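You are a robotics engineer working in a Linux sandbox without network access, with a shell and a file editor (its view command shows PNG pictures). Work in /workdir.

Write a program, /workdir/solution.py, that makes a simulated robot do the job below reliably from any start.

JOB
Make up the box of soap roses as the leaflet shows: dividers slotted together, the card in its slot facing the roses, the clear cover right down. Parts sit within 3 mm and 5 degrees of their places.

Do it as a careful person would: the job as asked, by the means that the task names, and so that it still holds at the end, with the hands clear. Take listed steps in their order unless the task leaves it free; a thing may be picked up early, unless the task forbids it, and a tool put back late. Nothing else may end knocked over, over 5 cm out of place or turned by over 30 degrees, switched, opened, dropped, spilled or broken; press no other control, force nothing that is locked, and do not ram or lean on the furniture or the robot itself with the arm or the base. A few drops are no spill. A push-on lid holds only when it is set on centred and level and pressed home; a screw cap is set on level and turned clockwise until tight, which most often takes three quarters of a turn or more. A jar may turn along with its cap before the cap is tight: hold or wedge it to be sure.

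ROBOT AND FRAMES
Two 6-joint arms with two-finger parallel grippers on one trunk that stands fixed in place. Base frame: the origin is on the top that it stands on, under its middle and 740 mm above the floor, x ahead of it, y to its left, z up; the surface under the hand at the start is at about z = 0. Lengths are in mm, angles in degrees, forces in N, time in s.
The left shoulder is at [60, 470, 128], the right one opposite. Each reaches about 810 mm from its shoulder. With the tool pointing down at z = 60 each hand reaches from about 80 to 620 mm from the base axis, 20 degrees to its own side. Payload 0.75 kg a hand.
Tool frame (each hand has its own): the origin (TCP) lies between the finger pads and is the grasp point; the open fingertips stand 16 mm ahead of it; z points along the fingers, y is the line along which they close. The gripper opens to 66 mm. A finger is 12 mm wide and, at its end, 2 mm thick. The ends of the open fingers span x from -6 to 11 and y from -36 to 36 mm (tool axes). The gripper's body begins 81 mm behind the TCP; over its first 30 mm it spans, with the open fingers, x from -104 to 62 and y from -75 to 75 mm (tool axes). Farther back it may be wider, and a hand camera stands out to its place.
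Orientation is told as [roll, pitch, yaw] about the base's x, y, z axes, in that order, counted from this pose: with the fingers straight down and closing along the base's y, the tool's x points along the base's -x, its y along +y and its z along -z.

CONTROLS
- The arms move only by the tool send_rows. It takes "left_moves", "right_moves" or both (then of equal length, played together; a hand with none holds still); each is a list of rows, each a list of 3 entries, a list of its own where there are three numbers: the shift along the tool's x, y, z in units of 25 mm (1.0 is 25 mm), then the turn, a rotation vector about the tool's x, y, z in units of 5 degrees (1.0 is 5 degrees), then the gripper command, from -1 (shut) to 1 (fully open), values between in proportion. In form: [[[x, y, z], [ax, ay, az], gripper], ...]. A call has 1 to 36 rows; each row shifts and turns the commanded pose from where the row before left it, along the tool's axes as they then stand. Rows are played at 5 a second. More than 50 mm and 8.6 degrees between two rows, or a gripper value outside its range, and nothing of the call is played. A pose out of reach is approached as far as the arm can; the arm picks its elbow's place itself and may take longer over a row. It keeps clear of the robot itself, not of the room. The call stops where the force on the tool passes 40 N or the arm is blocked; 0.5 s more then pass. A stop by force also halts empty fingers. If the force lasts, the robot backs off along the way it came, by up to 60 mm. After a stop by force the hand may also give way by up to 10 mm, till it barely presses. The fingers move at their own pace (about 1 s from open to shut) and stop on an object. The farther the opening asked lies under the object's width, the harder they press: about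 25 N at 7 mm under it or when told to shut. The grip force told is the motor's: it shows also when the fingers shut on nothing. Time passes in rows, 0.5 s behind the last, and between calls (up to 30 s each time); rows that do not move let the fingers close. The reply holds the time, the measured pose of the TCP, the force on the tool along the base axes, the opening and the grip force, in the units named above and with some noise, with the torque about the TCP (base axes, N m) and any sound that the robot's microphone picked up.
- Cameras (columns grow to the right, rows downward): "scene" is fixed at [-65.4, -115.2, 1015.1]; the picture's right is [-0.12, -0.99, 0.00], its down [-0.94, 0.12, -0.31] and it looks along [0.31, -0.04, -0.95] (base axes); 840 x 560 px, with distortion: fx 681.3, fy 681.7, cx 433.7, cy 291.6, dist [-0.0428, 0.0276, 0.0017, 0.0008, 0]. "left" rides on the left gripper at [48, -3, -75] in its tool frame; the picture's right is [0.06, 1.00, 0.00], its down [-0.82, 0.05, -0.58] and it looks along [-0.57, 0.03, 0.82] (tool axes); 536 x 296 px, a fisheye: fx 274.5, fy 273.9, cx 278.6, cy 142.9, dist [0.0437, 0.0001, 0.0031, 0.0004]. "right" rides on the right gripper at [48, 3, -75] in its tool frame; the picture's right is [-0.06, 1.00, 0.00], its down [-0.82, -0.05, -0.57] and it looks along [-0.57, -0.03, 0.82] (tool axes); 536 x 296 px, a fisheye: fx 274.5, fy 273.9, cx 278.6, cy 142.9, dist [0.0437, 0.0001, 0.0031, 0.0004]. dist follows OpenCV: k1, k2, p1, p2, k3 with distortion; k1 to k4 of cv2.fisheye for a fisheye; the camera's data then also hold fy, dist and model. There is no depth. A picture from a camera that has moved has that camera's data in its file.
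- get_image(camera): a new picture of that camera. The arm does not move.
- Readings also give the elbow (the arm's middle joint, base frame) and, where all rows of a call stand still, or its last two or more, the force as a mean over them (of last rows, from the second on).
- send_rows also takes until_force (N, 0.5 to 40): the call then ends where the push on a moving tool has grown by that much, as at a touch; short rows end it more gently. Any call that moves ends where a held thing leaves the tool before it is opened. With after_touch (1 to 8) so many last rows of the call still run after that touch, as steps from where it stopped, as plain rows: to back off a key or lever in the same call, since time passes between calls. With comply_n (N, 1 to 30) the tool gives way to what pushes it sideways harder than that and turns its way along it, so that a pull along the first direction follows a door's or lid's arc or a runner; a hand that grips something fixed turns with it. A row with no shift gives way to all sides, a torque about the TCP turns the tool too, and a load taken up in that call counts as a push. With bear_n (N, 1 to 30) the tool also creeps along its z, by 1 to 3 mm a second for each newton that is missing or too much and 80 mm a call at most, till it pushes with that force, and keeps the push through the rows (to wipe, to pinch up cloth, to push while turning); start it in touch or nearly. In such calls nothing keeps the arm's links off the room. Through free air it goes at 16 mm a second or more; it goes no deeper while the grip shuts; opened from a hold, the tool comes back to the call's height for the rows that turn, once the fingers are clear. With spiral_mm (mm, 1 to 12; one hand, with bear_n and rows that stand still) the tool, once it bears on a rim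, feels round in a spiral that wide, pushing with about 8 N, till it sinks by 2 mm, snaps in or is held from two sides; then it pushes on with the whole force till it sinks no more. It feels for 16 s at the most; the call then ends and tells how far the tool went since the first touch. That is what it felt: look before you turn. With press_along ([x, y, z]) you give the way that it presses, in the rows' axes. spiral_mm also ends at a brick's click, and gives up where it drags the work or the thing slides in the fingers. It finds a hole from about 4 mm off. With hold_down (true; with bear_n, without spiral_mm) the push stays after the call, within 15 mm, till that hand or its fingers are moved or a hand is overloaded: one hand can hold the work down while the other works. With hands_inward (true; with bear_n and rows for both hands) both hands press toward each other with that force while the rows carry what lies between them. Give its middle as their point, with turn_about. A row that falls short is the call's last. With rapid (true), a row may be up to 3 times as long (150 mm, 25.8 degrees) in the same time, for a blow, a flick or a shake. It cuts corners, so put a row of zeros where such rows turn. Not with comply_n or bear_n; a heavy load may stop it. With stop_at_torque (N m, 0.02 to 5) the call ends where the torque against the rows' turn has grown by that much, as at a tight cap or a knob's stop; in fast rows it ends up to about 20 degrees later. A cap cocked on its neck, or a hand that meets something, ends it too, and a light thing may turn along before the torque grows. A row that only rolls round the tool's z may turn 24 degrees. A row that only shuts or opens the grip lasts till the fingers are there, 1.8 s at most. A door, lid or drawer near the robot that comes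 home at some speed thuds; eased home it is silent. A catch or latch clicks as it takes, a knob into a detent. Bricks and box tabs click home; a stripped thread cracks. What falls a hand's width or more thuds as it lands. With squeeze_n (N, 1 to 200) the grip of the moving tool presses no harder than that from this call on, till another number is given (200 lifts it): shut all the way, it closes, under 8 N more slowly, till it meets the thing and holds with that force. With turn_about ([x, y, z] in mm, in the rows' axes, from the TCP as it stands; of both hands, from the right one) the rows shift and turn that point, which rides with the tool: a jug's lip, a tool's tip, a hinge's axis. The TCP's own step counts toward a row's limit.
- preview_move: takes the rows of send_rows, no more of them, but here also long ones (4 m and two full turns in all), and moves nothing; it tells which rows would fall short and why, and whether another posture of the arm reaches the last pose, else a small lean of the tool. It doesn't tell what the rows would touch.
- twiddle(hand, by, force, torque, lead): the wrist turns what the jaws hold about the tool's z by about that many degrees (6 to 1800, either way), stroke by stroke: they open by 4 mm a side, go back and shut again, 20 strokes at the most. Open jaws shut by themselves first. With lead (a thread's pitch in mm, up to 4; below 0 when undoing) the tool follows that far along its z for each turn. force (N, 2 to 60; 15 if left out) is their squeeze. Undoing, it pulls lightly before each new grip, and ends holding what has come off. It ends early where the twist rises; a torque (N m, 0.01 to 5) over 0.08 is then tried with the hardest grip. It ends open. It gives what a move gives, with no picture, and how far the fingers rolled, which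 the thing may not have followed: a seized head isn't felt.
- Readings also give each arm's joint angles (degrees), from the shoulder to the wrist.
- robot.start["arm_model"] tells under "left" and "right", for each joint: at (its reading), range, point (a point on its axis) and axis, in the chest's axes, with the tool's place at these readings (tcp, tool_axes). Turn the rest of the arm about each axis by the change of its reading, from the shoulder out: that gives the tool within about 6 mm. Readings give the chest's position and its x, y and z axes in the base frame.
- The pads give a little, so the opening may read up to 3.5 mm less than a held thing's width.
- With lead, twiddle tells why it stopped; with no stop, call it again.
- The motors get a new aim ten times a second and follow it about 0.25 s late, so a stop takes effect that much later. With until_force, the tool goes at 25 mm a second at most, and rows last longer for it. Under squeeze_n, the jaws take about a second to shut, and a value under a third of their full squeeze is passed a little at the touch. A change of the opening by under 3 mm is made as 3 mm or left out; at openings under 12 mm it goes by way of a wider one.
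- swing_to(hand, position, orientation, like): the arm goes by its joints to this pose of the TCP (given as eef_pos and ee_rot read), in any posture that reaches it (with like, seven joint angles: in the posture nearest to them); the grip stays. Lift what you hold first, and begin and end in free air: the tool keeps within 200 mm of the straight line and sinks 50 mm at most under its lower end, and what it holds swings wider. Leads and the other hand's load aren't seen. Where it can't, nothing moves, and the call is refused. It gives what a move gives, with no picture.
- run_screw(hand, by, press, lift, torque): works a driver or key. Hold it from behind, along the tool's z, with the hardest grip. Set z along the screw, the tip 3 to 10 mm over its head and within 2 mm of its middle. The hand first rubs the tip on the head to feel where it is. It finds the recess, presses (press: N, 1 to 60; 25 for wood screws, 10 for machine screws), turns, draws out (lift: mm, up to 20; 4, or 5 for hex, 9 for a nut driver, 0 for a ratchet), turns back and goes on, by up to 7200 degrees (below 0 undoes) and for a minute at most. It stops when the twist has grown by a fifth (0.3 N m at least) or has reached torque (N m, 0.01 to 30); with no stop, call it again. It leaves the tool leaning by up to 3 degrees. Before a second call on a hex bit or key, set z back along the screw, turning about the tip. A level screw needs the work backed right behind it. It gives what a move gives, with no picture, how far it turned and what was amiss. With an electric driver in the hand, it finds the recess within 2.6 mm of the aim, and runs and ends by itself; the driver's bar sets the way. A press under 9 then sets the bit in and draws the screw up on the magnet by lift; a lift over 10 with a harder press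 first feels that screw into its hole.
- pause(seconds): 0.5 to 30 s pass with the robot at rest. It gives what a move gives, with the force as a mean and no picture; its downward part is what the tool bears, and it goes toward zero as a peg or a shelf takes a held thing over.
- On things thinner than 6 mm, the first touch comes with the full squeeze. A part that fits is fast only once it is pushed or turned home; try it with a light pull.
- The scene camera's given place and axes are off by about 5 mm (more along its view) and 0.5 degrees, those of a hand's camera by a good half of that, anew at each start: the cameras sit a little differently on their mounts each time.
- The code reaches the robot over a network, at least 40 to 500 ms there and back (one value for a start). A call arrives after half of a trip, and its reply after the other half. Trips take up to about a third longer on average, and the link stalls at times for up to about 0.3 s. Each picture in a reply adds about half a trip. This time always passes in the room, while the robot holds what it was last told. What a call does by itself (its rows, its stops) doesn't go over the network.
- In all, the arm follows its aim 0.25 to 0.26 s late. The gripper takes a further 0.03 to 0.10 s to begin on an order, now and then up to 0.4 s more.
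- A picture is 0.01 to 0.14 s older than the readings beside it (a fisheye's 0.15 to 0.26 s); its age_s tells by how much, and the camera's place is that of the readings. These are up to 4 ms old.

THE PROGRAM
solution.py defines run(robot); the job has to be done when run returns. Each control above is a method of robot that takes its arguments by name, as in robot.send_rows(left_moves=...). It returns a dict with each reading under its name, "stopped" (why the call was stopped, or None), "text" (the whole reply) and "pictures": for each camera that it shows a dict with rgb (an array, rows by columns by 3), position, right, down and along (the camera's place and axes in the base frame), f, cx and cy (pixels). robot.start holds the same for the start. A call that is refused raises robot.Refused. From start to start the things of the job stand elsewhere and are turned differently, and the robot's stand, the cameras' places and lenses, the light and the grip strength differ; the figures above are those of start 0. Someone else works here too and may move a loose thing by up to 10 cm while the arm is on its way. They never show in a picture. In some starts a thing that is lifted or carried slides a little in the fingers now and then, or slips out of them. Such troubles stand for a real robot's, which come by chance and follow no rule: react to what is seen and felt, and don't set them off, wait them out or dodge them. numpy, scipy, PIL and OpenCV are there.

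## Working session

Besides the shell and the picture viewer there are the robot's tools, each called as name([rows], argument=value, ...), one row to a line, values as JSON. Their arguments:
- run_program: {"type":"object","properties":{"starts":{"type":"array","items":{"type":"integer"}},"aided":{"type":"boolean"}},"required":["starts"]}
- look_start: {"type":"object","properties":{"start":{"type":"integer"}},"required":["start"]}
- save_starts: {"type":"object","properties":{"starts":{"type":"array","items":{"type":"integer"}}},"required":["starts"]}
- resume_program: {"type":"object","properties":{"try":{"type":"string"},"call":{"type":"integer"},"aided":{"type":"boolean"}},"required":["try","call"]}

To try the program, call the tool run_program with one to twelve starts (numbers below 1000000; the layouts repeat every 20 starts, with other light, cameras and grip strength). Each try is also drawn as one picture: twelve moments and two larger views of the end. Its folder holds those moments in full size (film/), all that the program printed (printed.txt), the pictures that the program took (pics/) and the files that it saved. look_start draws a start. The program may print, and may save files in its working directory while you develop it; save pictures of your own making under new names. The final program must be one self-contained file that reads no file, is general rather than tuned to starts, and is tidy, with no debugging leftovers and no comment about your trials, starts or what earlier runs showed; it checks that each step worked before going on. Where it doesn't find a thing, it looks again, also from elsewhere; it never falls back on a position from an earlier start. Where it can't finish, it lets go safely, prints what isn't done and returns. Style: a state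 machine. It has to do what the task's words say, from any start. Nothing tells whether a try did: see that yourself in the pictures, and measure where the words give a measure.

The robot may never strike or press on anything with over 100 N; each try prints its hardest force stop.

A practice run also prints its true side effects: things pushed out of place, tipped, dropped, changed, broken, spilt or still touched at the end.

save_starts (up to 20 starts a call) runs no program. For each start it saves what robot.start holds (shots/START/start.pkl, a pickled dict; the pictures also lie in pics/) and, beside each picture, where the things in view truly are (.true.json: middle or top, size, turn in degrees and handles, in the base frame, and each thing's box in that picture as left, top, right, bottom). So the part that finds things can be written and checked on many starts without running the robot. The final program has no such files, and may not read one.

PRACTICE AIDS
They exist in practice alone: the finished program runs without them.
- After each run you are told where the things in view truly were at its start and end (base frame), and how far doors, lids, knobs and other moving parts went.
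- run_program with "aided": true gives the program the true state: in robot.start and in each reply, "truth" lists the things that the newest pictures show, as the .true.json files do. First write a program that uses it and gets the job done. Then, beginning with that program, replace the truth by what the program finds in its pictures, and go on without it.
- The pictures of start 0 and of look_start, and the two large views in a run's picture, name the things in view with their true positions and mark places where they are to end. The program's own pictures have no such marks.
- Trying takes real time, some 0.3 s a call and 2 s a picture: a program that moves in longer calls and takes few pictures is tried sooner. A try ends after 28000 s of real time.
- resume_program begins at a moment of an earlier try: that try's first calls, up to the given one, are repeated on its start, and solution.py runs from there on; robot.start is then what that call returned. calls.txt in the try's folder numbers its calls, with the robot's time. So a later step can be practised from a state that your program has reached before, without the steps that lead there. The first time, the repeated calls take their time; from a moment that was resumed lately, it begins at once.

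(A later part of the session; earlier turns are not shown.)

```bash
cd /workdir; wc -l src/*.py dev/*.py; cat src/a_geometry.py src/b_models.py
```

```text
   184 src/a_geometry.py
   226 src/b_models.py
   109 src/c_vision.py
   236 src/d_world.py
   107 src/e_search.py
   112 src/f_arm.py
   109 src/g_bench.py
   158 src/h_lookout.py
   119 src/i_plan.py
   173 src/j_job.py
    54 dev/ba.py
    16 dev/base.py
     6 dev/build.py
    34 dev/cam.py
  1533 dev/core.py
    24 dev/edge.py
    53 dev/fit_finger.py
    87 dev/fit_tray.py
    45 dev/head.py
    22 dev/kin.py
    18 dev/load.py
    12 dev/mont.py
    16 dev/off.py
    10 dev/pics.py
    50 dev/rec.py
    32 dev/replay.py
    24 dev/t1.py
     7 dev/t10.py
    22 dev/t2.py
    37 dev/t3.py
    29 dev/t4.py
    23 dev/t5.py
    23 dev/t6.py
    24 dev/t7.py
    17 dev/t8.py
    21 dev/t9.py
    16 dev/tab.py
    18 dev/viz.py
    13 dev/x_fric.py
     4 dev/x_job.py
    37 dev/x_long.py
    21 dev/x_look.py
    19 dev/x_survey.py
     8 dev/zoom.py
  3908 total
"""Makes up the box of soap roses: dividers, card, roses and cover, in the leaflet's order.

The arms' readings are off by degrees, so every hand-camera picture is fitted to edge models of
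the fingers and the parts. One Kalman filter holds the arms' errors and the parts' poses.
Lengths are in mm and angles in degrees; a pose is a 4 x 4 matrix.
"""
import contextlib
import copy
import itertools
from dataclasses import dataclass

import cv2
import numpy as np
from scipy.ndimage import map_coordinates

HANDS = ("left", "right")
OTHER = {"left": "right", "right": "left"}


class Trouble(Exception):
    """A step did not work out as planned."""


# ---------------------------------------------------------------- poses

def pose(shift=(0, 0, 0), turn=(0, 0, 0)):
    T = np.eye(4)
    T[:3, :3] = cv2.Rodrigues(np.radians(np.array(turn, float)))[0]
    T[:3, 3] = shift
    return T


def pose6(v):
    return pose(v[:3], v[3:6])


def turn(x=0.0, y=0.0, z=0.0):
    return pose(turn=(0, 0, z)) @ pose(turn=(0, y, 0)) @ pose(turn=(x, 0, 0))


def inverse(T):
    U = np.eye(4)
    U[:3, :3] = T[:3, :3].T
    U[:3, 3] = -T[:3, :3].T @ T[:3, 3]
    return U


def apply(T, points):
    return np.asarray(points, float) @ T[:3, :3].T + T[:3, 3]


def rotation_vector(R):
    v = np.array([R[2, 1] - R[1, 2], R[0, 2] - R[2, 0], R[1, 0] - R[0, 1]]) / 2
    sine, cosine = np.linalg.norm(v), (R[0, 0] + R[1, 1] + R[2, 2] - 1) / 2
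    if cosine < -0.99:
        return np.degrees(cv2.Rodrigues(np.ascontiguousarray(R[:3, :3]))[0].ravel())
    return np.degrees(v * np.arctan2(sine, cosine) / max(sine, 1e-12))


def twist(T):
    return np.r_[T[:3, 3], rotation_vector(T)]


def difference(A, B):
    """The shift and the turn, along the base axes, that take pose B to pose A."""
    return np.r_[A[:3, 3] - B[:3, 3], rotation_vector(A[:3, :3] @ B[:3, :3].T)]


def between(A, B, share):
    d = difference(B, A) * share
    T = pose(turn=d[3:]) @ A
    T[:3, 3] = A[:3, 3] + d[:3]
    return T


def raised(T, height):
    return pose((0, 0, height)) @ T


def heading(T):
    return np.degrees(np.arctan2(T[1, 0], T[0, 0]))


def wrap(angle, period=360.0):
    return (angle + period / 2) % period - period / 2


def unit(v):
    return v / np.maximum(np.linalg.norm(v, axis=-1, keepdims=True), 1e-12)


def norm(v):
    return np.linalg.norm(v, axis=-1)


def lattice(*axes):
    return np.stack(np.meshgrid(*axes, indexing="ij"), -1).reshape(-1, len(axes)).astype(float)


def circle(radius, z, count=12):
    angles = np.arange(count) * 2 * np.pi / count
    return np.c_[radius * np.cos(angles), radius * np.sin(angles), np.full(count, z)]


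DOWN = np.diag([-1.0, 1.0, -1.0, 1.0])


def tool_pose(position, yaw=0.0, lean=0.0):
    """The tool pointing down, its camera looking towards yaw, leant so that it points ahead."""
    return pose(position) @ turn(y=-lean, z=yaw) @ DOWN


def read_pose(reply, hand):
    return pose(reply[hand + "_eef_pos"]) @ turn(*reply[hand + "_ee_rot"]) @ DOWN


class Chain:
    """An arm's six joints as the robot describes them."""
    JOINTS = [0, 1, 3, 4, 5, 6]

    def __init__(self, start, hand):
        model = start["arm_model"][hand]
        chest = np.eye(4)
        chest[:3, :3] = np.transpose(start["chest axes"])
        chest[:3, 3] = start["chest position"]
        self.zero = np.array(model["at"])[self.JOINTS]
        self.limits = np.array(model["range"])[self.JOINTS]
        self.points = apply(chest, np.array(model["point"])[self.JOINTS])
        self.axes = unit(np.array(model["axis"])[self.JOINTS] @ chest[:3, :3].T)
        u, _, v = np.linalg.svd(chest[:3, :3] @ np.transpose(model["tool_axes"]))
        self.tool = pose(apply(chest, model["tcp"]))
        self.tool[:3, :3] = u @ v
        self.shoulder = self.points[1]
        lens = start["pictures"][hand]
        camera = pose(lens["position"])
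        u, _, v = np.linalg.svd(np.transpose([lens["right"], lens["down"], lens["along"]]))
        camera[:3, :3] = u @ v
        self.mount = inverse(read_pose(start, hand)) @ camera

    def frames(self, q):
        """The tool's pose, and each joint's axis and a point on it."""
        T, axes, points = np.eye(4), np.empty((6, 3)), np.empty((6, 3))
        for j, angle in enumerate(q - self.zero):
            axes[j] = T[:3, :3] @ self.axes[j]
            points[j] = T[:3, :3] @ self.points[j] + T[:3, 3]
            step = pose(turn=self.axes[j] * angle)
            step[:3, 3] = self.points[j] - step[:3, :3] @ self.points[j]
            T = T @ step
        return T @ self.tool, axes, points

    def forward(self, q):
        return self.frames(q)[0]

    def jacobian(self, q):
        T, axes, points = self.frames(q)
        return T, np.r_[np.radians(np.cross(axes, T[:3, 3] - points)).T, axes.T]

    def solve(self, T, q):
        """The joint angles near q that give the pose T, or None."""
        q = np.array(q, float)
        for _ in range(25):
            now, J = self.jacobian(q)
            error = difference(T, now)
            if np.abs(error).max() < 2e-3:
                return q
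            step = np.linalg.solve(J.T @ J + 1e-4 * np.eye(6), J.T @ error)
            q += step * min(1.0, 20 / np.abs(step).max())
        return None

    def reach(self, T):
        """The joint angles that give the pose T with the elbow up, or None."""
        q = self.zero.copy()
        for j, vector in ((0, lambda U: U[:3, 3] - self.shoulder), (5, lambda U: U[:3, 0])):
            now, axes, _ = self.frames(q)
            a, b = (np.cross(axes[j], vector(U)) for U in (now, T))
            q[j] += np.degrees(np.arctan2(np.cross(a, b) @ axes[j], a @ b))
        q = self.solve(T, q)
        return None if q is None else wrap(q)

    def leverage(self, q):
        """The hand's lever about each joint, in units of the forearm's length."""
        T, axes, points = self.frames(q)
        arms = apply(T, (0, 0, -90)) - points
        return (arms[:, 0] * axes[:, 1] - arms[:, 1] * axes[:, 0]) / 300


# ---------------------------------------------------------------- the things and their shapes

class Shape:
    """Boxes that make up a thing, and sample points on the edges that may show as its outline."""
    roughness = 0.0

    def __init__(self, colour):
        self.colour = colour
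        self.boxes, self.colours = np.empty((0, 6)), np.empty(0, "U6")
        self.points, self.tangents = np.empty((0, 3)), np.empty((0, 3))

    def box(self, a, b, colour=None):
        self.boxes = np.vstack([self.boxes, np.r_[np.minimum(a, b), np.maximum(a, b)]])
        self.colours = np.append(self.colours, colour or self.colour)

    def edge(self, a, b, step=4.0):
        a, b = np.array(a, float), np.array(b, float)
        count = max(1, round(norm(b - a) / step))
        shares = (np.arange(count) + 0.5) / count
        self.points = np.vstack([self.points, a + shares[:, None] * (b - a)])
        self.tangents = np.vstack([self.tangents, np.tile(unit(b - a), (count, 1))])

    def ring(self, x, front, back, z, step=4.0):
        corners = [(-x, front, z), (x, front, z), (x, back, z), (-x, back, z)]
        for a, b in zip(corners, corners[1:] + corners[:1]):
            self.edge(a, b, step)

    def samples(self, eye):
        return self.points, self.tangents

    def hit(self, eye, rays):
        """For each ray, the distance to the first box that it meets, and that box's colour."""
        solid = self.colours != "clear"
        boxes, colours = self.boxes[solid], self.colours[solid]
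        with np.errstate(divide="ignore", invalid="ignore"):
            a, b = (boxes[:, :3] - eye) / rays[:, None], (boxes[:, 3:] - eye) / rays[:, None]
        enter, leave = np.minimum(a, b).max(2), np.maximum(a, b).min(2)
        enter[(enter > leave) | (enter < 0)] = np.inf
        return enter.min(1), colours[enter.argmin(1)]

    def distance(self, points):
        """How far each point is from the thing; below 0 inside it."""
        out = np.maximum(self.boxes[:, :3] - points[:, None], points[:, None] - self.boxes[:, 3:])
        return (norm(np.maximum(out, 0)) + np.minimum(out.max(2), 0)).min(1)

    def underside(self):
        low, high = self.boxes[:, :3].min(0), self.boxes[:, 3:].max(0)
        return lattice(np.linspace(low[0], high[0], 9), np.linspace(low[1], high[1], 5), [low[2]])


class Rose:
    """A rose's petals show as a ball."""
    middle, radius, roughness = np.array([0.0, 0.0, 24.0]), 22.7, 1.6

    def __init__(self, colour):
        self.colour = colour

    def samples(self, eye):
        sight = self.middle - eye
        sine = min(self.radius / norm(sight), 0.99)
        outward = circle(1, 0, 60) @ np.linalg.svd(sight[None])[2][[1, 2, 0]]
        points = self.middle + self.radius * (np.sqrt(1 - sine ** 2) * outward - sine * unit(sight))
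        return points, np.cross(unit(sight), outward)

    def hit(self, eye, rays):
        sight = self.middle - eye
        along = rays @ sight
        inside = self.radius ** 2 - sight @ sight + along ** 2
        distance = np.where((inside > -1e-6) & (along > 0), along - np.sqrt(np.abs(inside)), np.inf)
        return distance, np.full(len(rays), self.colour)

    def distance(self, points):
        return norm(points - self.middle) - self.radius

    def underside(self):
        return circle(18, 0)


BOARD_TOP = 9.0

# The tray's axes: x along its length, y towards the card's pocket, z up from its foot.
INNER, FRONT, BACK, MIDDLE, POCKET = 94.0, -66.0, 60.0, -3.0, 64.0
FLOOR, LEDGE, RIM, PITCH = 10.5, 10.0, 36.0, 63.0
COVER_TOP = 68.8


def tray_shape():
    s = Shape("black")
    s.box((-INNER, FRONT, 1), (INNER, BACK, FLOOR), "cream")
    s.box((-102, -74, 0), (102, 74, LEDGE))
    for x, y, height in ((95.7, 67.8, RIM), (97.0, 69.1, RIM - 4)):
        s.ring(x, -y, y, height)
        for side, face in ((-1, FRONT), (1, BACK)):
            s.box((-x, face, 0), (x, side * y, height))
            s.box((side * INNER, -y, 0), (side * x, y, height))
    for corner in itertools.product((-x, x), (-y, y)):
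        s.edge((*corner, LEDGE + 2), (*corner, RIM - 5))
    for height in (FLOOR, RIM):
        s.ring(INNER, FRONT, BACK, height)
    for height in (0, LEDGE):
        s.ring(102, -74, 74, height, 6.0)
    guides = [((side * INNER, MIDDLE, 0), (-side, 0, 0)) for side in (-1, 1)]
    guides += [((side * PITCH / 2, y, 0), (0, way, 0)) for side in (-1, 1) for y, way in ((FRONT, 1), (BACK, -1))]
    for foot, inward in guides:
        out, across = np.array(inward) * 4.0, np.cross(inward, (0, 0, 1))
        low, high = np.array([0, 0, FLOOR]), np.array([0, 0, RIM - 8])
        for side in (-1, 1):
            a, b = foot + across * side * 1.5, foot + across * side * 4.8
            s.box(a + low, b + out + high + (0, 0, 3))
            s.edge(a + out + low, b + out + low)
            for p in (a, b):
                s.edge(p + low + out * 0.3, p + out + low, 2.0)
                s.edge(p + out + low, p + out + high, 3.0)
    return s


def plate_shape(colour, length, thickness, height, notches=()):
    """An upright plate along x, with its foot at z = 0; notches are (x, z0, z1)."""
    s = Shape(colour)
    s.length, s.height = length, height
    x, y = length / 2, thickness / 2
    cuts = [-x] + [n[0] + side * 1.4 for n in notches for side in (-1, 1)] + [x]
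    for i, (x0, x1) in enumerate(zip(cuts, cuts[1:])):
        if i % 2:
            _, z0, z1 = notches[i // 2]
            s.box((x0, -y, 0 if z0 else z1), (x1, y, z0 if z0 else height))
            for xe, ye in itertools.product((x0, x1), (-y, y)):
                s.edge((xe, ye, z0 + 3), (xe, ye, z1 - 4), 3.0)
            continue
        s.box((x0, -y, 0), (x1, y, height))
        for ye, z in itertools.product((-y, y), (0, height)):
            s.edge((x0 + 3, ye, z), (x1 - 3, ye, z), 3.0)
    for xe in (-x, x):
        for ye in (-y, y):
            s.edge((xe, ye, 3), (xe, ye, height - 1), 2.0)
        s.edge((xe, -0.3, height), (xe, 0.3, height), 0.2)
    return s


def cover_shape():
    """The clear cover shows by its ribbon, which runs along x over the top and down both ends."""
    s = Shape("red")
    x, y, top = 100.15, 5.9, COVER_TOP
    s.box((-100, -72, 0), (100, 72, top), "clear")
    s.box((-x, -y, top - 0.2), (x, y, top))
    s.box((-37, -17, top), (37, 17, 87), "other")
    for end in (-1, 1):
        s.box((end * x, -y, 0), (end * (x - 0.2), y, top))
        s.edge((end * x, 2 - y, top), (end * x, y - 2, top), 1.5)
        for side in (-y, y):
            s.edge((end * 39, side, top), (end * (x - 2), side, top), 2.5)
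            s.edge((end * x, side, 4), (end * x, side, top - 2), 3.0)
    return s


def cells(*places):
    return [pose((column * PITCH, MIDDLE + row * 32, FLOOR)) for column, row in places]


# The leaflet's steps: each kind of part, its shape, and its seats in the tray's frame.
STEPS = {
    "long divider": (plate_shape("gold", 187, 2, 28, [(side * PITCH / 2, 14, 28) for side in (-1, 1)]),
                     [pose((0, MIDDLE, FLOOR))]),
    "short divider": (plate_shape("gold", 125, 2, 28, [(0, 0, 14)]),
                      [pose((side * PITCH / 2, MIDDLE, FLOOR), (0, 0, 90)) for side in (-1, 1)]),
    "card": (plate_shape("white", 72, 1, 58), [pose((0, POCKET, FLOOR))]),
    "pink rose": (Rose("pink"), cells((-1, 1), (1, 1), (0, -1))),
    "purple rose": (Rose("purple"), cells((0, 1), (-1, -1), (1, -1))),
    "cover": (cover_shape(), [pose((0, 0, LEDGE))]),
}
KIND = {f"{kind} {i + 1}" if len(seats) > 1 else kind: kind
        for kind, (_, seats) in STEPS.items() for i in range(len(seats))}
SHAPES = {"tray": tray_shape(), **{name: STEPS[kind][0] for name, kind in KIND.items()}}


# ---------------------------------------------------------------- the hand's shape

FINGER_TIP = np.array([2.6, 0.0, 16.0])
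FULL_OPENING = 66.0

# Convex pieces of one finger, with y counted from its inner face.
FINGER_PIECES = (
    [(7.7, 0, 16), (-2.5, 0, 16), (7.7, 1.7, 16), (-2.5, 1.7, 16),
     (17, 4.5, -30.6), (-19.3, 4.7, -30.6), (17, 21.6, -30.6), (-19.3, 21.6, -30.6)],
    [(-19.3, 4.7, -30.6), (-30, 7.7, -60), (-30, 30, -60), (5, 7.7, -62), (5, 30, -62), (10, 21, -30.6)],
    [(23.6, 6, -43), (23.6, 19.5, -43), (25, 23, -50), (24, 24.5, -57), (24, 7, -57), (17, 21.6, -31),
     (12, 26, -60), (12, 7, -60)],
    [(22, 7, -58), (22, 23, -58), (22, 27, -74), (22, 8, -74), (0, 27, -70), (0, 8, -70)])
FINGER_SKIN = np.vstack([np.linspace(FINGER_PIECES[0][:4], FINGER_PIECES[0][4:], 18).reshape(-1, 3),
                         *FINGER_PIECES[1:]])
BODY_SKIN = np.vstack([lattice(np.linspace(-110, 68, 9), np.linspace(-81, 81, 8), [-75]),
                       lattice([-110, 68], [-81, 0, 81], [-130]), lattice([48, 70], [-24, 0, 24], [-58])])


def hand_points(opening):
    finger = FINGER_SKIN + (0, opening / 2, 0)
    return np.vstack([finger, finger * (1, -1, 1), BODY_SKIN])


def hand_shape():
    """Boxes round a nearly shut hand, as it hides things from the other hand's camera."""
    s = Shape("other")
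    s.box((-7, -8, 4), (11, 8, 18))
    s.box((-13, -15, -12), (15, 15, 4))
    s.box((-30, -30, -81), (28, 30, -12))
    s.box((-104, -75, -200), (62, 75, -75))
    return s


HAND_SHAPE = hand_shape()


def finger_edges(opening):
    """Points on the fingers' straight outline edges, their tangents, and the way into the finger."""
    lines = (((5.6, 0.1, 16), (-0.4, 0.1, 16), 5, (0, 1, 0)),
             ((-4.3, 0.63, 10.7), (-25.2, 6.4, -47.3), 24, (0, 1, 0)),
             ((8.2, 2.85, 13.2), (15.2, 17.6, -21.3), 16, (-1, 0, 0)))
    points, tangents, inward = [], [], []
    for side, (a, b, count, into) in itertools.product((-1, 1), lines):
        mirror = np.array([1, side, 1])
        points.append((np.linspace(a, b, count) + (0, opening / 2, 0)) * mirror)
        tangents.append(np.tile(unit(np.subtract(b, a)) * mirror, (count, 1)))
        inward.append(np.tile(into * mirror, (count, 1)))
    return np.vstack(points), np.vstack(tangents), np.vstack(inward)
```

```bash
cd /workdir; cat src/c_vision.py src/d_world.py
```

```text
# ---------------------------------------------------------------- pictures

def ramp(value, zero, one):
    return np.clip((value - zero) / (one - zero), 0, 1).astype(np.float32)


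class Picture:
    """A hand camera's picture with its fisheye model and the arm's readings at that time."""

    def __init__(self, data, hand, joints, opening):
        self.hand, self.joints, self.opening = hand, np.array(joints), opening
        self.rgb = np.asarray(data["rgb"], np.float32)
        self.size = np.array(self.rgb.shape[1::-1])
        self.focal = np.array([data["f"], data["fy"]])
        self.centre = np.array([data["cx"], data["cy"]])
        self.dist = np.asarray(data["dist"], float)
        self.camera = None
        self.free = None
        red, green, blue = np.moveaxis(self.rgb, 2, 0)
        self.level = np.percentile(red[:len(red) // 3], 70)
        logs = np.log(cv2.GaussianBlur(self.rgb, (0, 0), 0.7) + 8)
        warm, yellow = logs[..., 0] - logs[..., 1], logs[..., 1] - logs[..., 2]
        bright = logs[..., 0] - np.log(self.level + 8)
        woody = (np.abs(warm - 0.3) < 0.15) & (np.abs(yellow - 0.42) < 0.22) & (bright > -0.7)
        wood = np.median(yellow[woody]) if woody.sum() > 2000 else 0.42
        self.channels = {"dark": -red, "black": 0.6 * blue - red, "white": (green + 2 * blue) / 3,
                         "gold": green - np.exp(wood) * blue, "red": red - 1.25 * green}
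        self.masks = {
            "gold": ramp(yellow - wood, 0.17, 0.3) * ramp(warm - 0.6 * yellow, 0.05, -0.05),
            "pink": ramp(warm, 0.16, 0.26) * ramp(warm, 1.1, 0.95) * ramp(yellow, 0.1, 0.0)
            * ramp(warm + yellow, 0.02, 0.12),
            "purple": ramp(yellow, -0.3, -0.45) * ramp(warm + yellow, 0.02, -0.1),
            "red": ramp(warm, 0.65, 0.9) * ramp(warm + yellow, 0.5, 0.7),
            "ink": ramp(warm - yellow, 0.08, 0.2),
            "white": ramp(yellow / wood, 0.75, 0.6) * ramp(warm, 0.22, 0.16) * ramp(bright, -0.9, -0.6)}
        self.masks["script"] = cv2.dilate(self.masks["ink"], np.ones((3, 3), np.uint8))
        self.channels.update({colour: self.masks[colour] * self.level for colour in ("pink", "purple")})

    def stretch(self, angle):
        return 1 + angle ** 2 * np.polyval(self.dist[::-1], angle ** 2)

    def project(self, points):
        radius = norm(points[..., :2]) + 1e-9
        angle = np.arctan2(radius, points[..., 2])
        scale = np.minimum(angle, 1.6) * self.stretch(np.minimum(angle, 1.6)) / radius
        return points[..., :2] * scale[..., None] * self.focal + self.centre

    def rays(self, pixels):
        flat = (np.asarray(pixels, float) - self.centre) / self.focal
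        radius = norm(flat) + 1e-9
        angle = radius
        for _ in range(5):
            angle = radius / self.stretch(angle)
        return np.concatenate([flat * (np.sin(angle) / radius)[..., None], np.cos(angle)[..., None]], -1)

    def inside(self, pixels, margin=3):
        return ((pixels >= margin) & (pixels <= self.size - 1 - margin)).all(-1)

    def clear(self, pixels):
        """Which pixels lie in the picture and off the hand's own fingers."""
        column, row = np.moveaxis(np.clip(np.rint(pixels), 0, self.size - 1).astype(int), -1, 0)
        return self.inside(pixels) & self.free[row, column]

    def mask_fingers(self, mount, margin):
        mask = np.zeros(self.rgb.shape[:2], np.uint8)
        for side, piece in itertools.product((-1, 1), FINGER_PIECES):
            corners = (np.array(piece) + (0, self.opening / 2, 0)) * (1, side, 1)
            filled = np.linspace(corners[:, None], corners[None], 5).reshape(-1, 3)
            pixels = np.rint(self.project(apply(inverse(mount), filled))).astype(np.int32)
            cv2.fillConvexPoly(mask, cv2.convexHull(pixels), 1)
        disc = cv2.getStructuringElement(cv2.MORPH_ELLIPSE, (2 * margin + 1,) * 2)
        self.free = cv2.dilate(mask, disc) == 0

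    def pixels(self, points):
        """Where points of the base frame show."""
        return self.project(apply(inverse(self.camera), points))

    def on_plane(self, pixels, z):
        rays = self.rays(pixels) @ self.camera[:3, :3].T
        return self.camera[:3, 3] + rays * ((z - self.camera[2, 3]) / np.minimum(rays[..., 2:], -1e-3))

    def sample(self, points, image=None):
        """The image's values at points of the base frame, and which of these are in sight."""
        pixels = self.pixels(points)
        image = self.rgb if image is None else image
        grid = pixels.astype(np.float32).reshape(-1, pixels.shape[-2], 2)
        values = cv2.remap(image, grid, None, cv2.INTER_LINEAR, borderMode=cv2.BORDER_REPLICATE)
        return values.reshape(pixels.shape[:-1] + image.shape[2:]), self.clear(pixels)

    def find_edges(self, colour, pixels, normals, reach):
        """Along each normal, which points out of the thing: the offset and the size of the best step."""
        span = np.ceil(np.max(reach)) + 2
        steps = np.arange(-span, span + 0.1, 0.5)
        line = pixels[:, None] + normals[:, None] * steps[:, None]
        along = normals[:, None, ::-1] * (1, -1)
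        spots = np.stack([line - along, line, line + along])
        profile = map_coordinates(self.channels[colour], [spots[..., 1], spots[..., 0]],
                                  order=1, mode="nearest").mean(0)
        drop, steps = profile[:, :-4] - profile[:, 4:], steps[2:-2]
        before, here, after = drop[:, :-2], drop[:, 1:-1], drop[:, 2:]
        share = steps[1:-1] / np.reshape(reach, (-1, 1))
        peaks = (here >= before) & (here >= after) & (np.abs(share) <= 1)
        merit = np.where(peaks, here * np.exp(-0.4 * share ** 2), 0)
        at = np.arange(len(pixels)), merit.argmax(1)
        bend = np.minimum(before[at] - 2 * here[at] + after[at], -1e-6)
        offset = steps[1:-1][at[1]] + 0.25 * np.clip((before[at] - after[at]) / bend, -1, 1)
        return offset, np.where(merit[at] > 0, here[at], 0) / self.level


# ---------------------------------------------------------------- the filter

ARM_SIGMA = np.r_[3, 1.5, 2, 4, 4, 3,                  # joint offsets
                  0, 0.4, 0.4, 0.4, 0.4, 0,            # sag of each joint
                  2.2, 1.8, 3.5, 0.25, 0.25, 0.25,     # camera mount
                  4, 4, 2, 0.6, 0.6, 0]                # foot of the arm
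ARM_DRIFT = 0.008
JOINT_NOISE = np.array([0.04, 0.04, 0.04, 0.06, 0.06, 0.06])
STANDING = np.array([1, 1, 0.003, 0.002, 0.002, 0.6])
LEAST_STEP = {"dark": 0.13, "black": 0.06, "gold": 0.08, "white": 0.08, "red": 0.08,
              "pink": 0.3, "purple": 0.3}


class Fit:
    """How well a thing's outline matched a picture."""

    def __init__(self, expected=0, matched=0):
        self.expected, self.matched = expected, matched
        self.share = matched / max(expected, 1)
        self.merit = matched / (expected + 20)

    def __repr__(self):
        return f"{self.matched}/{self.expected}"


class World:
    """Joint offsets, sag and camera mount of both arms, and the poses of the parts, in one filter."""

    def __init__(self, chains):
        self.chains = chains
        sizes = [(hand, len(ARM_SIGMA)) for hand in HANDS] + [(name, 6) for name in SHAPES]
        sizes += [(hand + " play", 6) for hand in HANDS]
        ends = np.cumsum([size for _, size in sizes])
        self.slots = {name: np.arange(end - size, end) for (name, size), end in zip(sizes, ends)}
        self.x, self.P = np.zeros(ends[-1]), np.zeros((ends[-1], ends[-1]))
        for hand in HANDS:
            self.reset(hand, ARM_SIGMA)
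        self.joints = {hand: chains[hand].zero for hand in HANDS}
        self.anchors, self.holders = {}, {}

    def clone(self):
        twin = copy.copy(self)
        for name in ("x", "P", "joints", "anchors", "holders"):
            setattr(twin, name, copy.copy(getattr(self, name)))
        return twin

    def adopt(self, twin):
        vars(self).update(vars(twin))

    def reset(self, name, sigma):
        i = self.slots[name]
        self.x[i], self.P[i, :], self.P[:, i] = 0, 0, 0
        self.P[i, i] = np.square(sigma)

    def loosen(self, name, sigma):
        i = self.slots[name][:len(sigma)]
        self.P[i, i] += np.square(sigma)

    def sigma(self, name):
        return np.sqrt(np.abs(np.diag(self.P)[self.slots[name]]))

    def moved(self, hand, joints):
        travel = np.abs(joints - self.joints[hand])
        if not travel.any():
            return
        self.loosen(hand, ARM_DRIFT * np.sqrt(travel + travel.mean()))
        self.reset(hand + " play", JOINT_NOISE)
        self.joints[hand] = joints

    def put(self, name, T, sigma, holder=None):
        """Sets a part's pose in the frame of what it rides with."""
        self.anchors[name], self.holders[name] = T, holder
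        self.reset(name, sigma)

    def forget(self, name):
        self.anchors.pop(name, None)
        self.holders.pop(name, None)

    def joint_error(self, hand, q, x=None):
        x = self.x if x is None else x
        arm = x[self.slots[hand]]
        return arm[:6] + arm[6:12] * self.chains[hand].leverage(q) + x[self.slots[hand + " play"]]

    def foot(self, hand, x=None):
        x = self.x if x is None else x
        shoulder = pose(self.chains[hand].shoulder)
        return shoulder @ pose6(x[self.slots[hand][18:]]) @ inverse(shoulder)

    def tool(self, hand, x=None, q=None):
        q = self.joints[hand] if q is None else q
        return self.foot(hand, x) @ self.chains[hand].forward(q + self.joint_error(hand, q, x))

    def readings_for(self, hand, T, near=None):
        """The joint readings at which the tool truly has the pose T, or None."""
        chain, T = self.chains[hand], inverse(self.foot(hand)) @ T
        q = chain.reach(T) if near is None else chain.solve(T, near)
        return None if q is None else q - self.joint_error(hand, q - self.x[self.slots[hand][:6]])

    def mount(self, hand, x=None):
        x = self.x if x is None else x
        return self.chains[hand].mount @ pose6(x[self.slots[hand][12:18]])

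    def grip(self, name, x=None):
        x = self.x if x is None else x
        return self.anchors[name] @ pose6(x[self.slots[name]])

    def frame(self, holder, x=None):
        """The pose of what a part rides with: a hand, the tray, or the table (None)."""
        return np.eye(4) if not holder else self.tool(holder, x) if holder in HANDS else self.grip(holder, x)

    def pose(self, name):
        return self.frame(self.holders[name]) @ self.grip(name)

    def in_camera(self, hand, names, x):
        """The poses of the named parts (None: the hand's own tool) in that hand's camera frame."""
        frames = {h: self.frame(h, x) for h in {hand} | {self.holders[name] for name in names if name}}
        camera = inverse(frames[hand] @ self.mount(hand, x))
        return {name: camera @ frames[self.holders[name]] @ self.grip(name, x) if name
                else camera @ frames[hand] for name in names}

    def register(self, picture):
        hand = picture.hand
        picture.camera = self.tool(hand, q=picture.joints) @ self.mount(hand)
        picture.mask_fingers(self.mount(hand), 3 if self.sigma(hand)[12:15].max() < 1 else 12)

    def cast(self, hand, poses, rays):
        """Distance and colour name of the first known thing along rays in the camera frame."""
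        depth, colours = np.full(len(rays), np.inf), np.full(len(rays), "", "U6")
        solids = [(T, SHAPES[name]) for name, T in poses.items() if name]
        camera = inverse(self.tool(hand) @ self.mount(hand))
        solids.append((camera @ self.tool(OTHER[hand]), HAND_SHAPE))
        for T, shape in solids:
            distance, colour = shape.hit(inverse(T)[:3, 3], rays @ T[:3, :3])
            nearer = distance < depth
            depth[nearer], colours[nearer] = distance[nearer], colour[nearer]
        return depth, colours

    def outline(self, picture, name, poses):
        """The sample points that should show as the thing's outline, with their outward normals."""
        T = poses[name]
        if name:
            points, tangents = SHAPES[name].samples(inverse(T)[:3, 3])
        else:
            points, tangents, inward = finger_edges(picture.opening)
        seen = apply(T, points)
        pixels = picture.project(seen)
        along = picture.project(apply(T, points + 0.1 * tangents)) - pixels
        normals = unit(along)[:, ::-1] * (1, -1)
        if not name:
            into = picture.project(apply(T, points + 0.1 * inward)) - pixels
            keep = picture.inside(pixels)
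            return points[keep], (normals * -np.sign((into * normals).sum(1))[:, None])[keep]
        keep = picture.clear(pixels) & (norm(along) * norm(seen) > 4)
        points, seen, pixels, normals = points[keep], seen[keep], pixels[keep], normals[keep]
        probes = pixels + normals * np.array([0, -0.4, 0.4, -1.6, 1.6])[:, None, None]
        depth, colours = self.cast(picture.hand, poses, picture.rays(probes.reshape(-1, 2)))
        depth, colours = depth.reshape(5, -1), colours.reshape(5, -1)
        own = colours == SHAPES[name].colour
        keep = (depth[0] > norm(seen) - 1) & (own[1] != own[2]) & (own[1] == own[3]) & (own[2] == own[4])
        keep &= (colours != "other").all(0)
        return points[keep], (normals * np.where(own[1], 1, -1)[:, None])[keep]

    def fit(self, picture, names, reach=12, guess=None):
        """Refines the filter by the named parts' outlines (None: the fingers) and rates the match."""
        hand, now = picture.hand, self.joints[picture.hand]
        self.moved(hand, picture.joints)
        prior, x = self.P, self.x.copy()
        if guess is not None:
            x[self.slots[names[0]]] = twist(inverse(self.anchors[names[0]]) @ guess)
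        known = [None] + list(self.anchors)
        poses = self.in_camera(hand, known, x)
        blocks = {hand} | {self.holders[n] for n in names if n and self.holders[n]}
        blocks |= {b + " play" for b in blocks if b in HANDS} | {n for n in names if n}
        slopes = {name: np.zeros((6, len(x))) for name in names}
        for i in np.concatenate([self.slots[b] for b in blocks]):
            nudged = self.in_camera(hand, names, x + 0.01 * (np.arange(len(x)) == i))
            for name in names:
                slopes[name][:, i] = twist(inverse(poses[name]) @ nudged[name]) / 0.01
        self.register(picture)
        for limit in (reach, reach * 0.7, reach * 0.45, reach * 0.3, 2.5, 2.5):
            matches = {name: self.match(picture, name, poses, slopes[name], limit) for name in names}
            for _ in range(3):
                H, g, fits = np.zeros_like(prior), np.zeros(len(x)), {}
                for name, (points, normals, targets, scale, slack, expected) in matches.items():
                    misses = ((targets - picture.project(apply(poses[name], points))) * normals).sum(1)
                    J = edge_slopes(picture, poses[name], points, normals) @ slopes[name]
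                    weights = 1 / (1 + (misses / scale) ** 2) ** 2 / scale ** 2 / max(1, len(points) / 100)
                    H += J.T @ (J * weights[:, None])
                    g += J.T @ (weights * (misses + J @ (x - self.x)))
                    fits[name] = Fit(expected, int((np.abs(misses) < slack).sum()))
                P = np.linalg.solve(np.eye(len(x)) + prior @ H, prior)
                x = self.x + P @ g
                poses = self.in_camera(hand, known, x)
        self.x, self.P = x, (P + P.T) / 2
        self.register(picture)
        self.moved(hand, now)
        return fits

    def choose(self, pictures, name, candidates, sigma):
        """Adopts the candidate pose whose outline suits the pictures best; returns its fits."""
        trials = []
        for T in candidates:
            twin = self.clone()
            twin.put(name, T, sigma)
            fits = [twin.fit(picture, [name], 16)[name] for picture in pictures]
            trials.append((Fit(sum(f.expected for f in fits), sum(f.matched for f in fits)), twin))
        trials.sort(key=lambda trial: -trial[0].merit)
        self.adopt(trials[0][1])
        return [fit for fit, _ in trials]

    def match(self, picture, name, poses, slopes, limit):
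        """Outline points with the picture's edges next to them, how far to trust these, and the count."""
        points, normals = self.outline(picture, name, poses)
        seen = apply(poses[name], points)
        pixels = picture.project(seen)
        if not len(points):
            return points, normals, pixels, np.ones(0), 1, 0
        colour, roughness = (SHAPES[name].colour, SHAPES[name].roughness) if name else ("dark", 0)
        slack = max(1, 1.5 * roughness * picture.focal[0] / norm(seen).mean())
        J = edge_slopes(picture, poses[name], points, normals) @ slopes
        reach = np.clip(np.minimum(3 * np.sqrt(((J @ self.P) * J).sum(1)), limit), 2.5 * slack, None)
        offsets, steps = picture.find_edges(colour, pixels, normals, reach)
        found = steps > LEAST_STEP[colour]
        targets = pixels + normals * offsets[:, None]
        scale = np.maximum(0.7, (reach - 1.5) * 0.7)
        return points[found], normals[found], targets[found], scale[found], slack, len(points)


def edge_slopes(picture, T, points, normals):
    """How far each outline point moves along its normal for a small twist of the thing."""
    pixels = picture.project(apply(T, points))
    moves = np.stack([picture.project(apply(T, points + 0.01 * axis)) - pixels for axis in np.eye(3)], 2)
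    shift = np.einsum("nk,nkj->nj", normals, moves) / 0.01
    return np.c_[shift, np.radians(np.cross(points, shift))]
```

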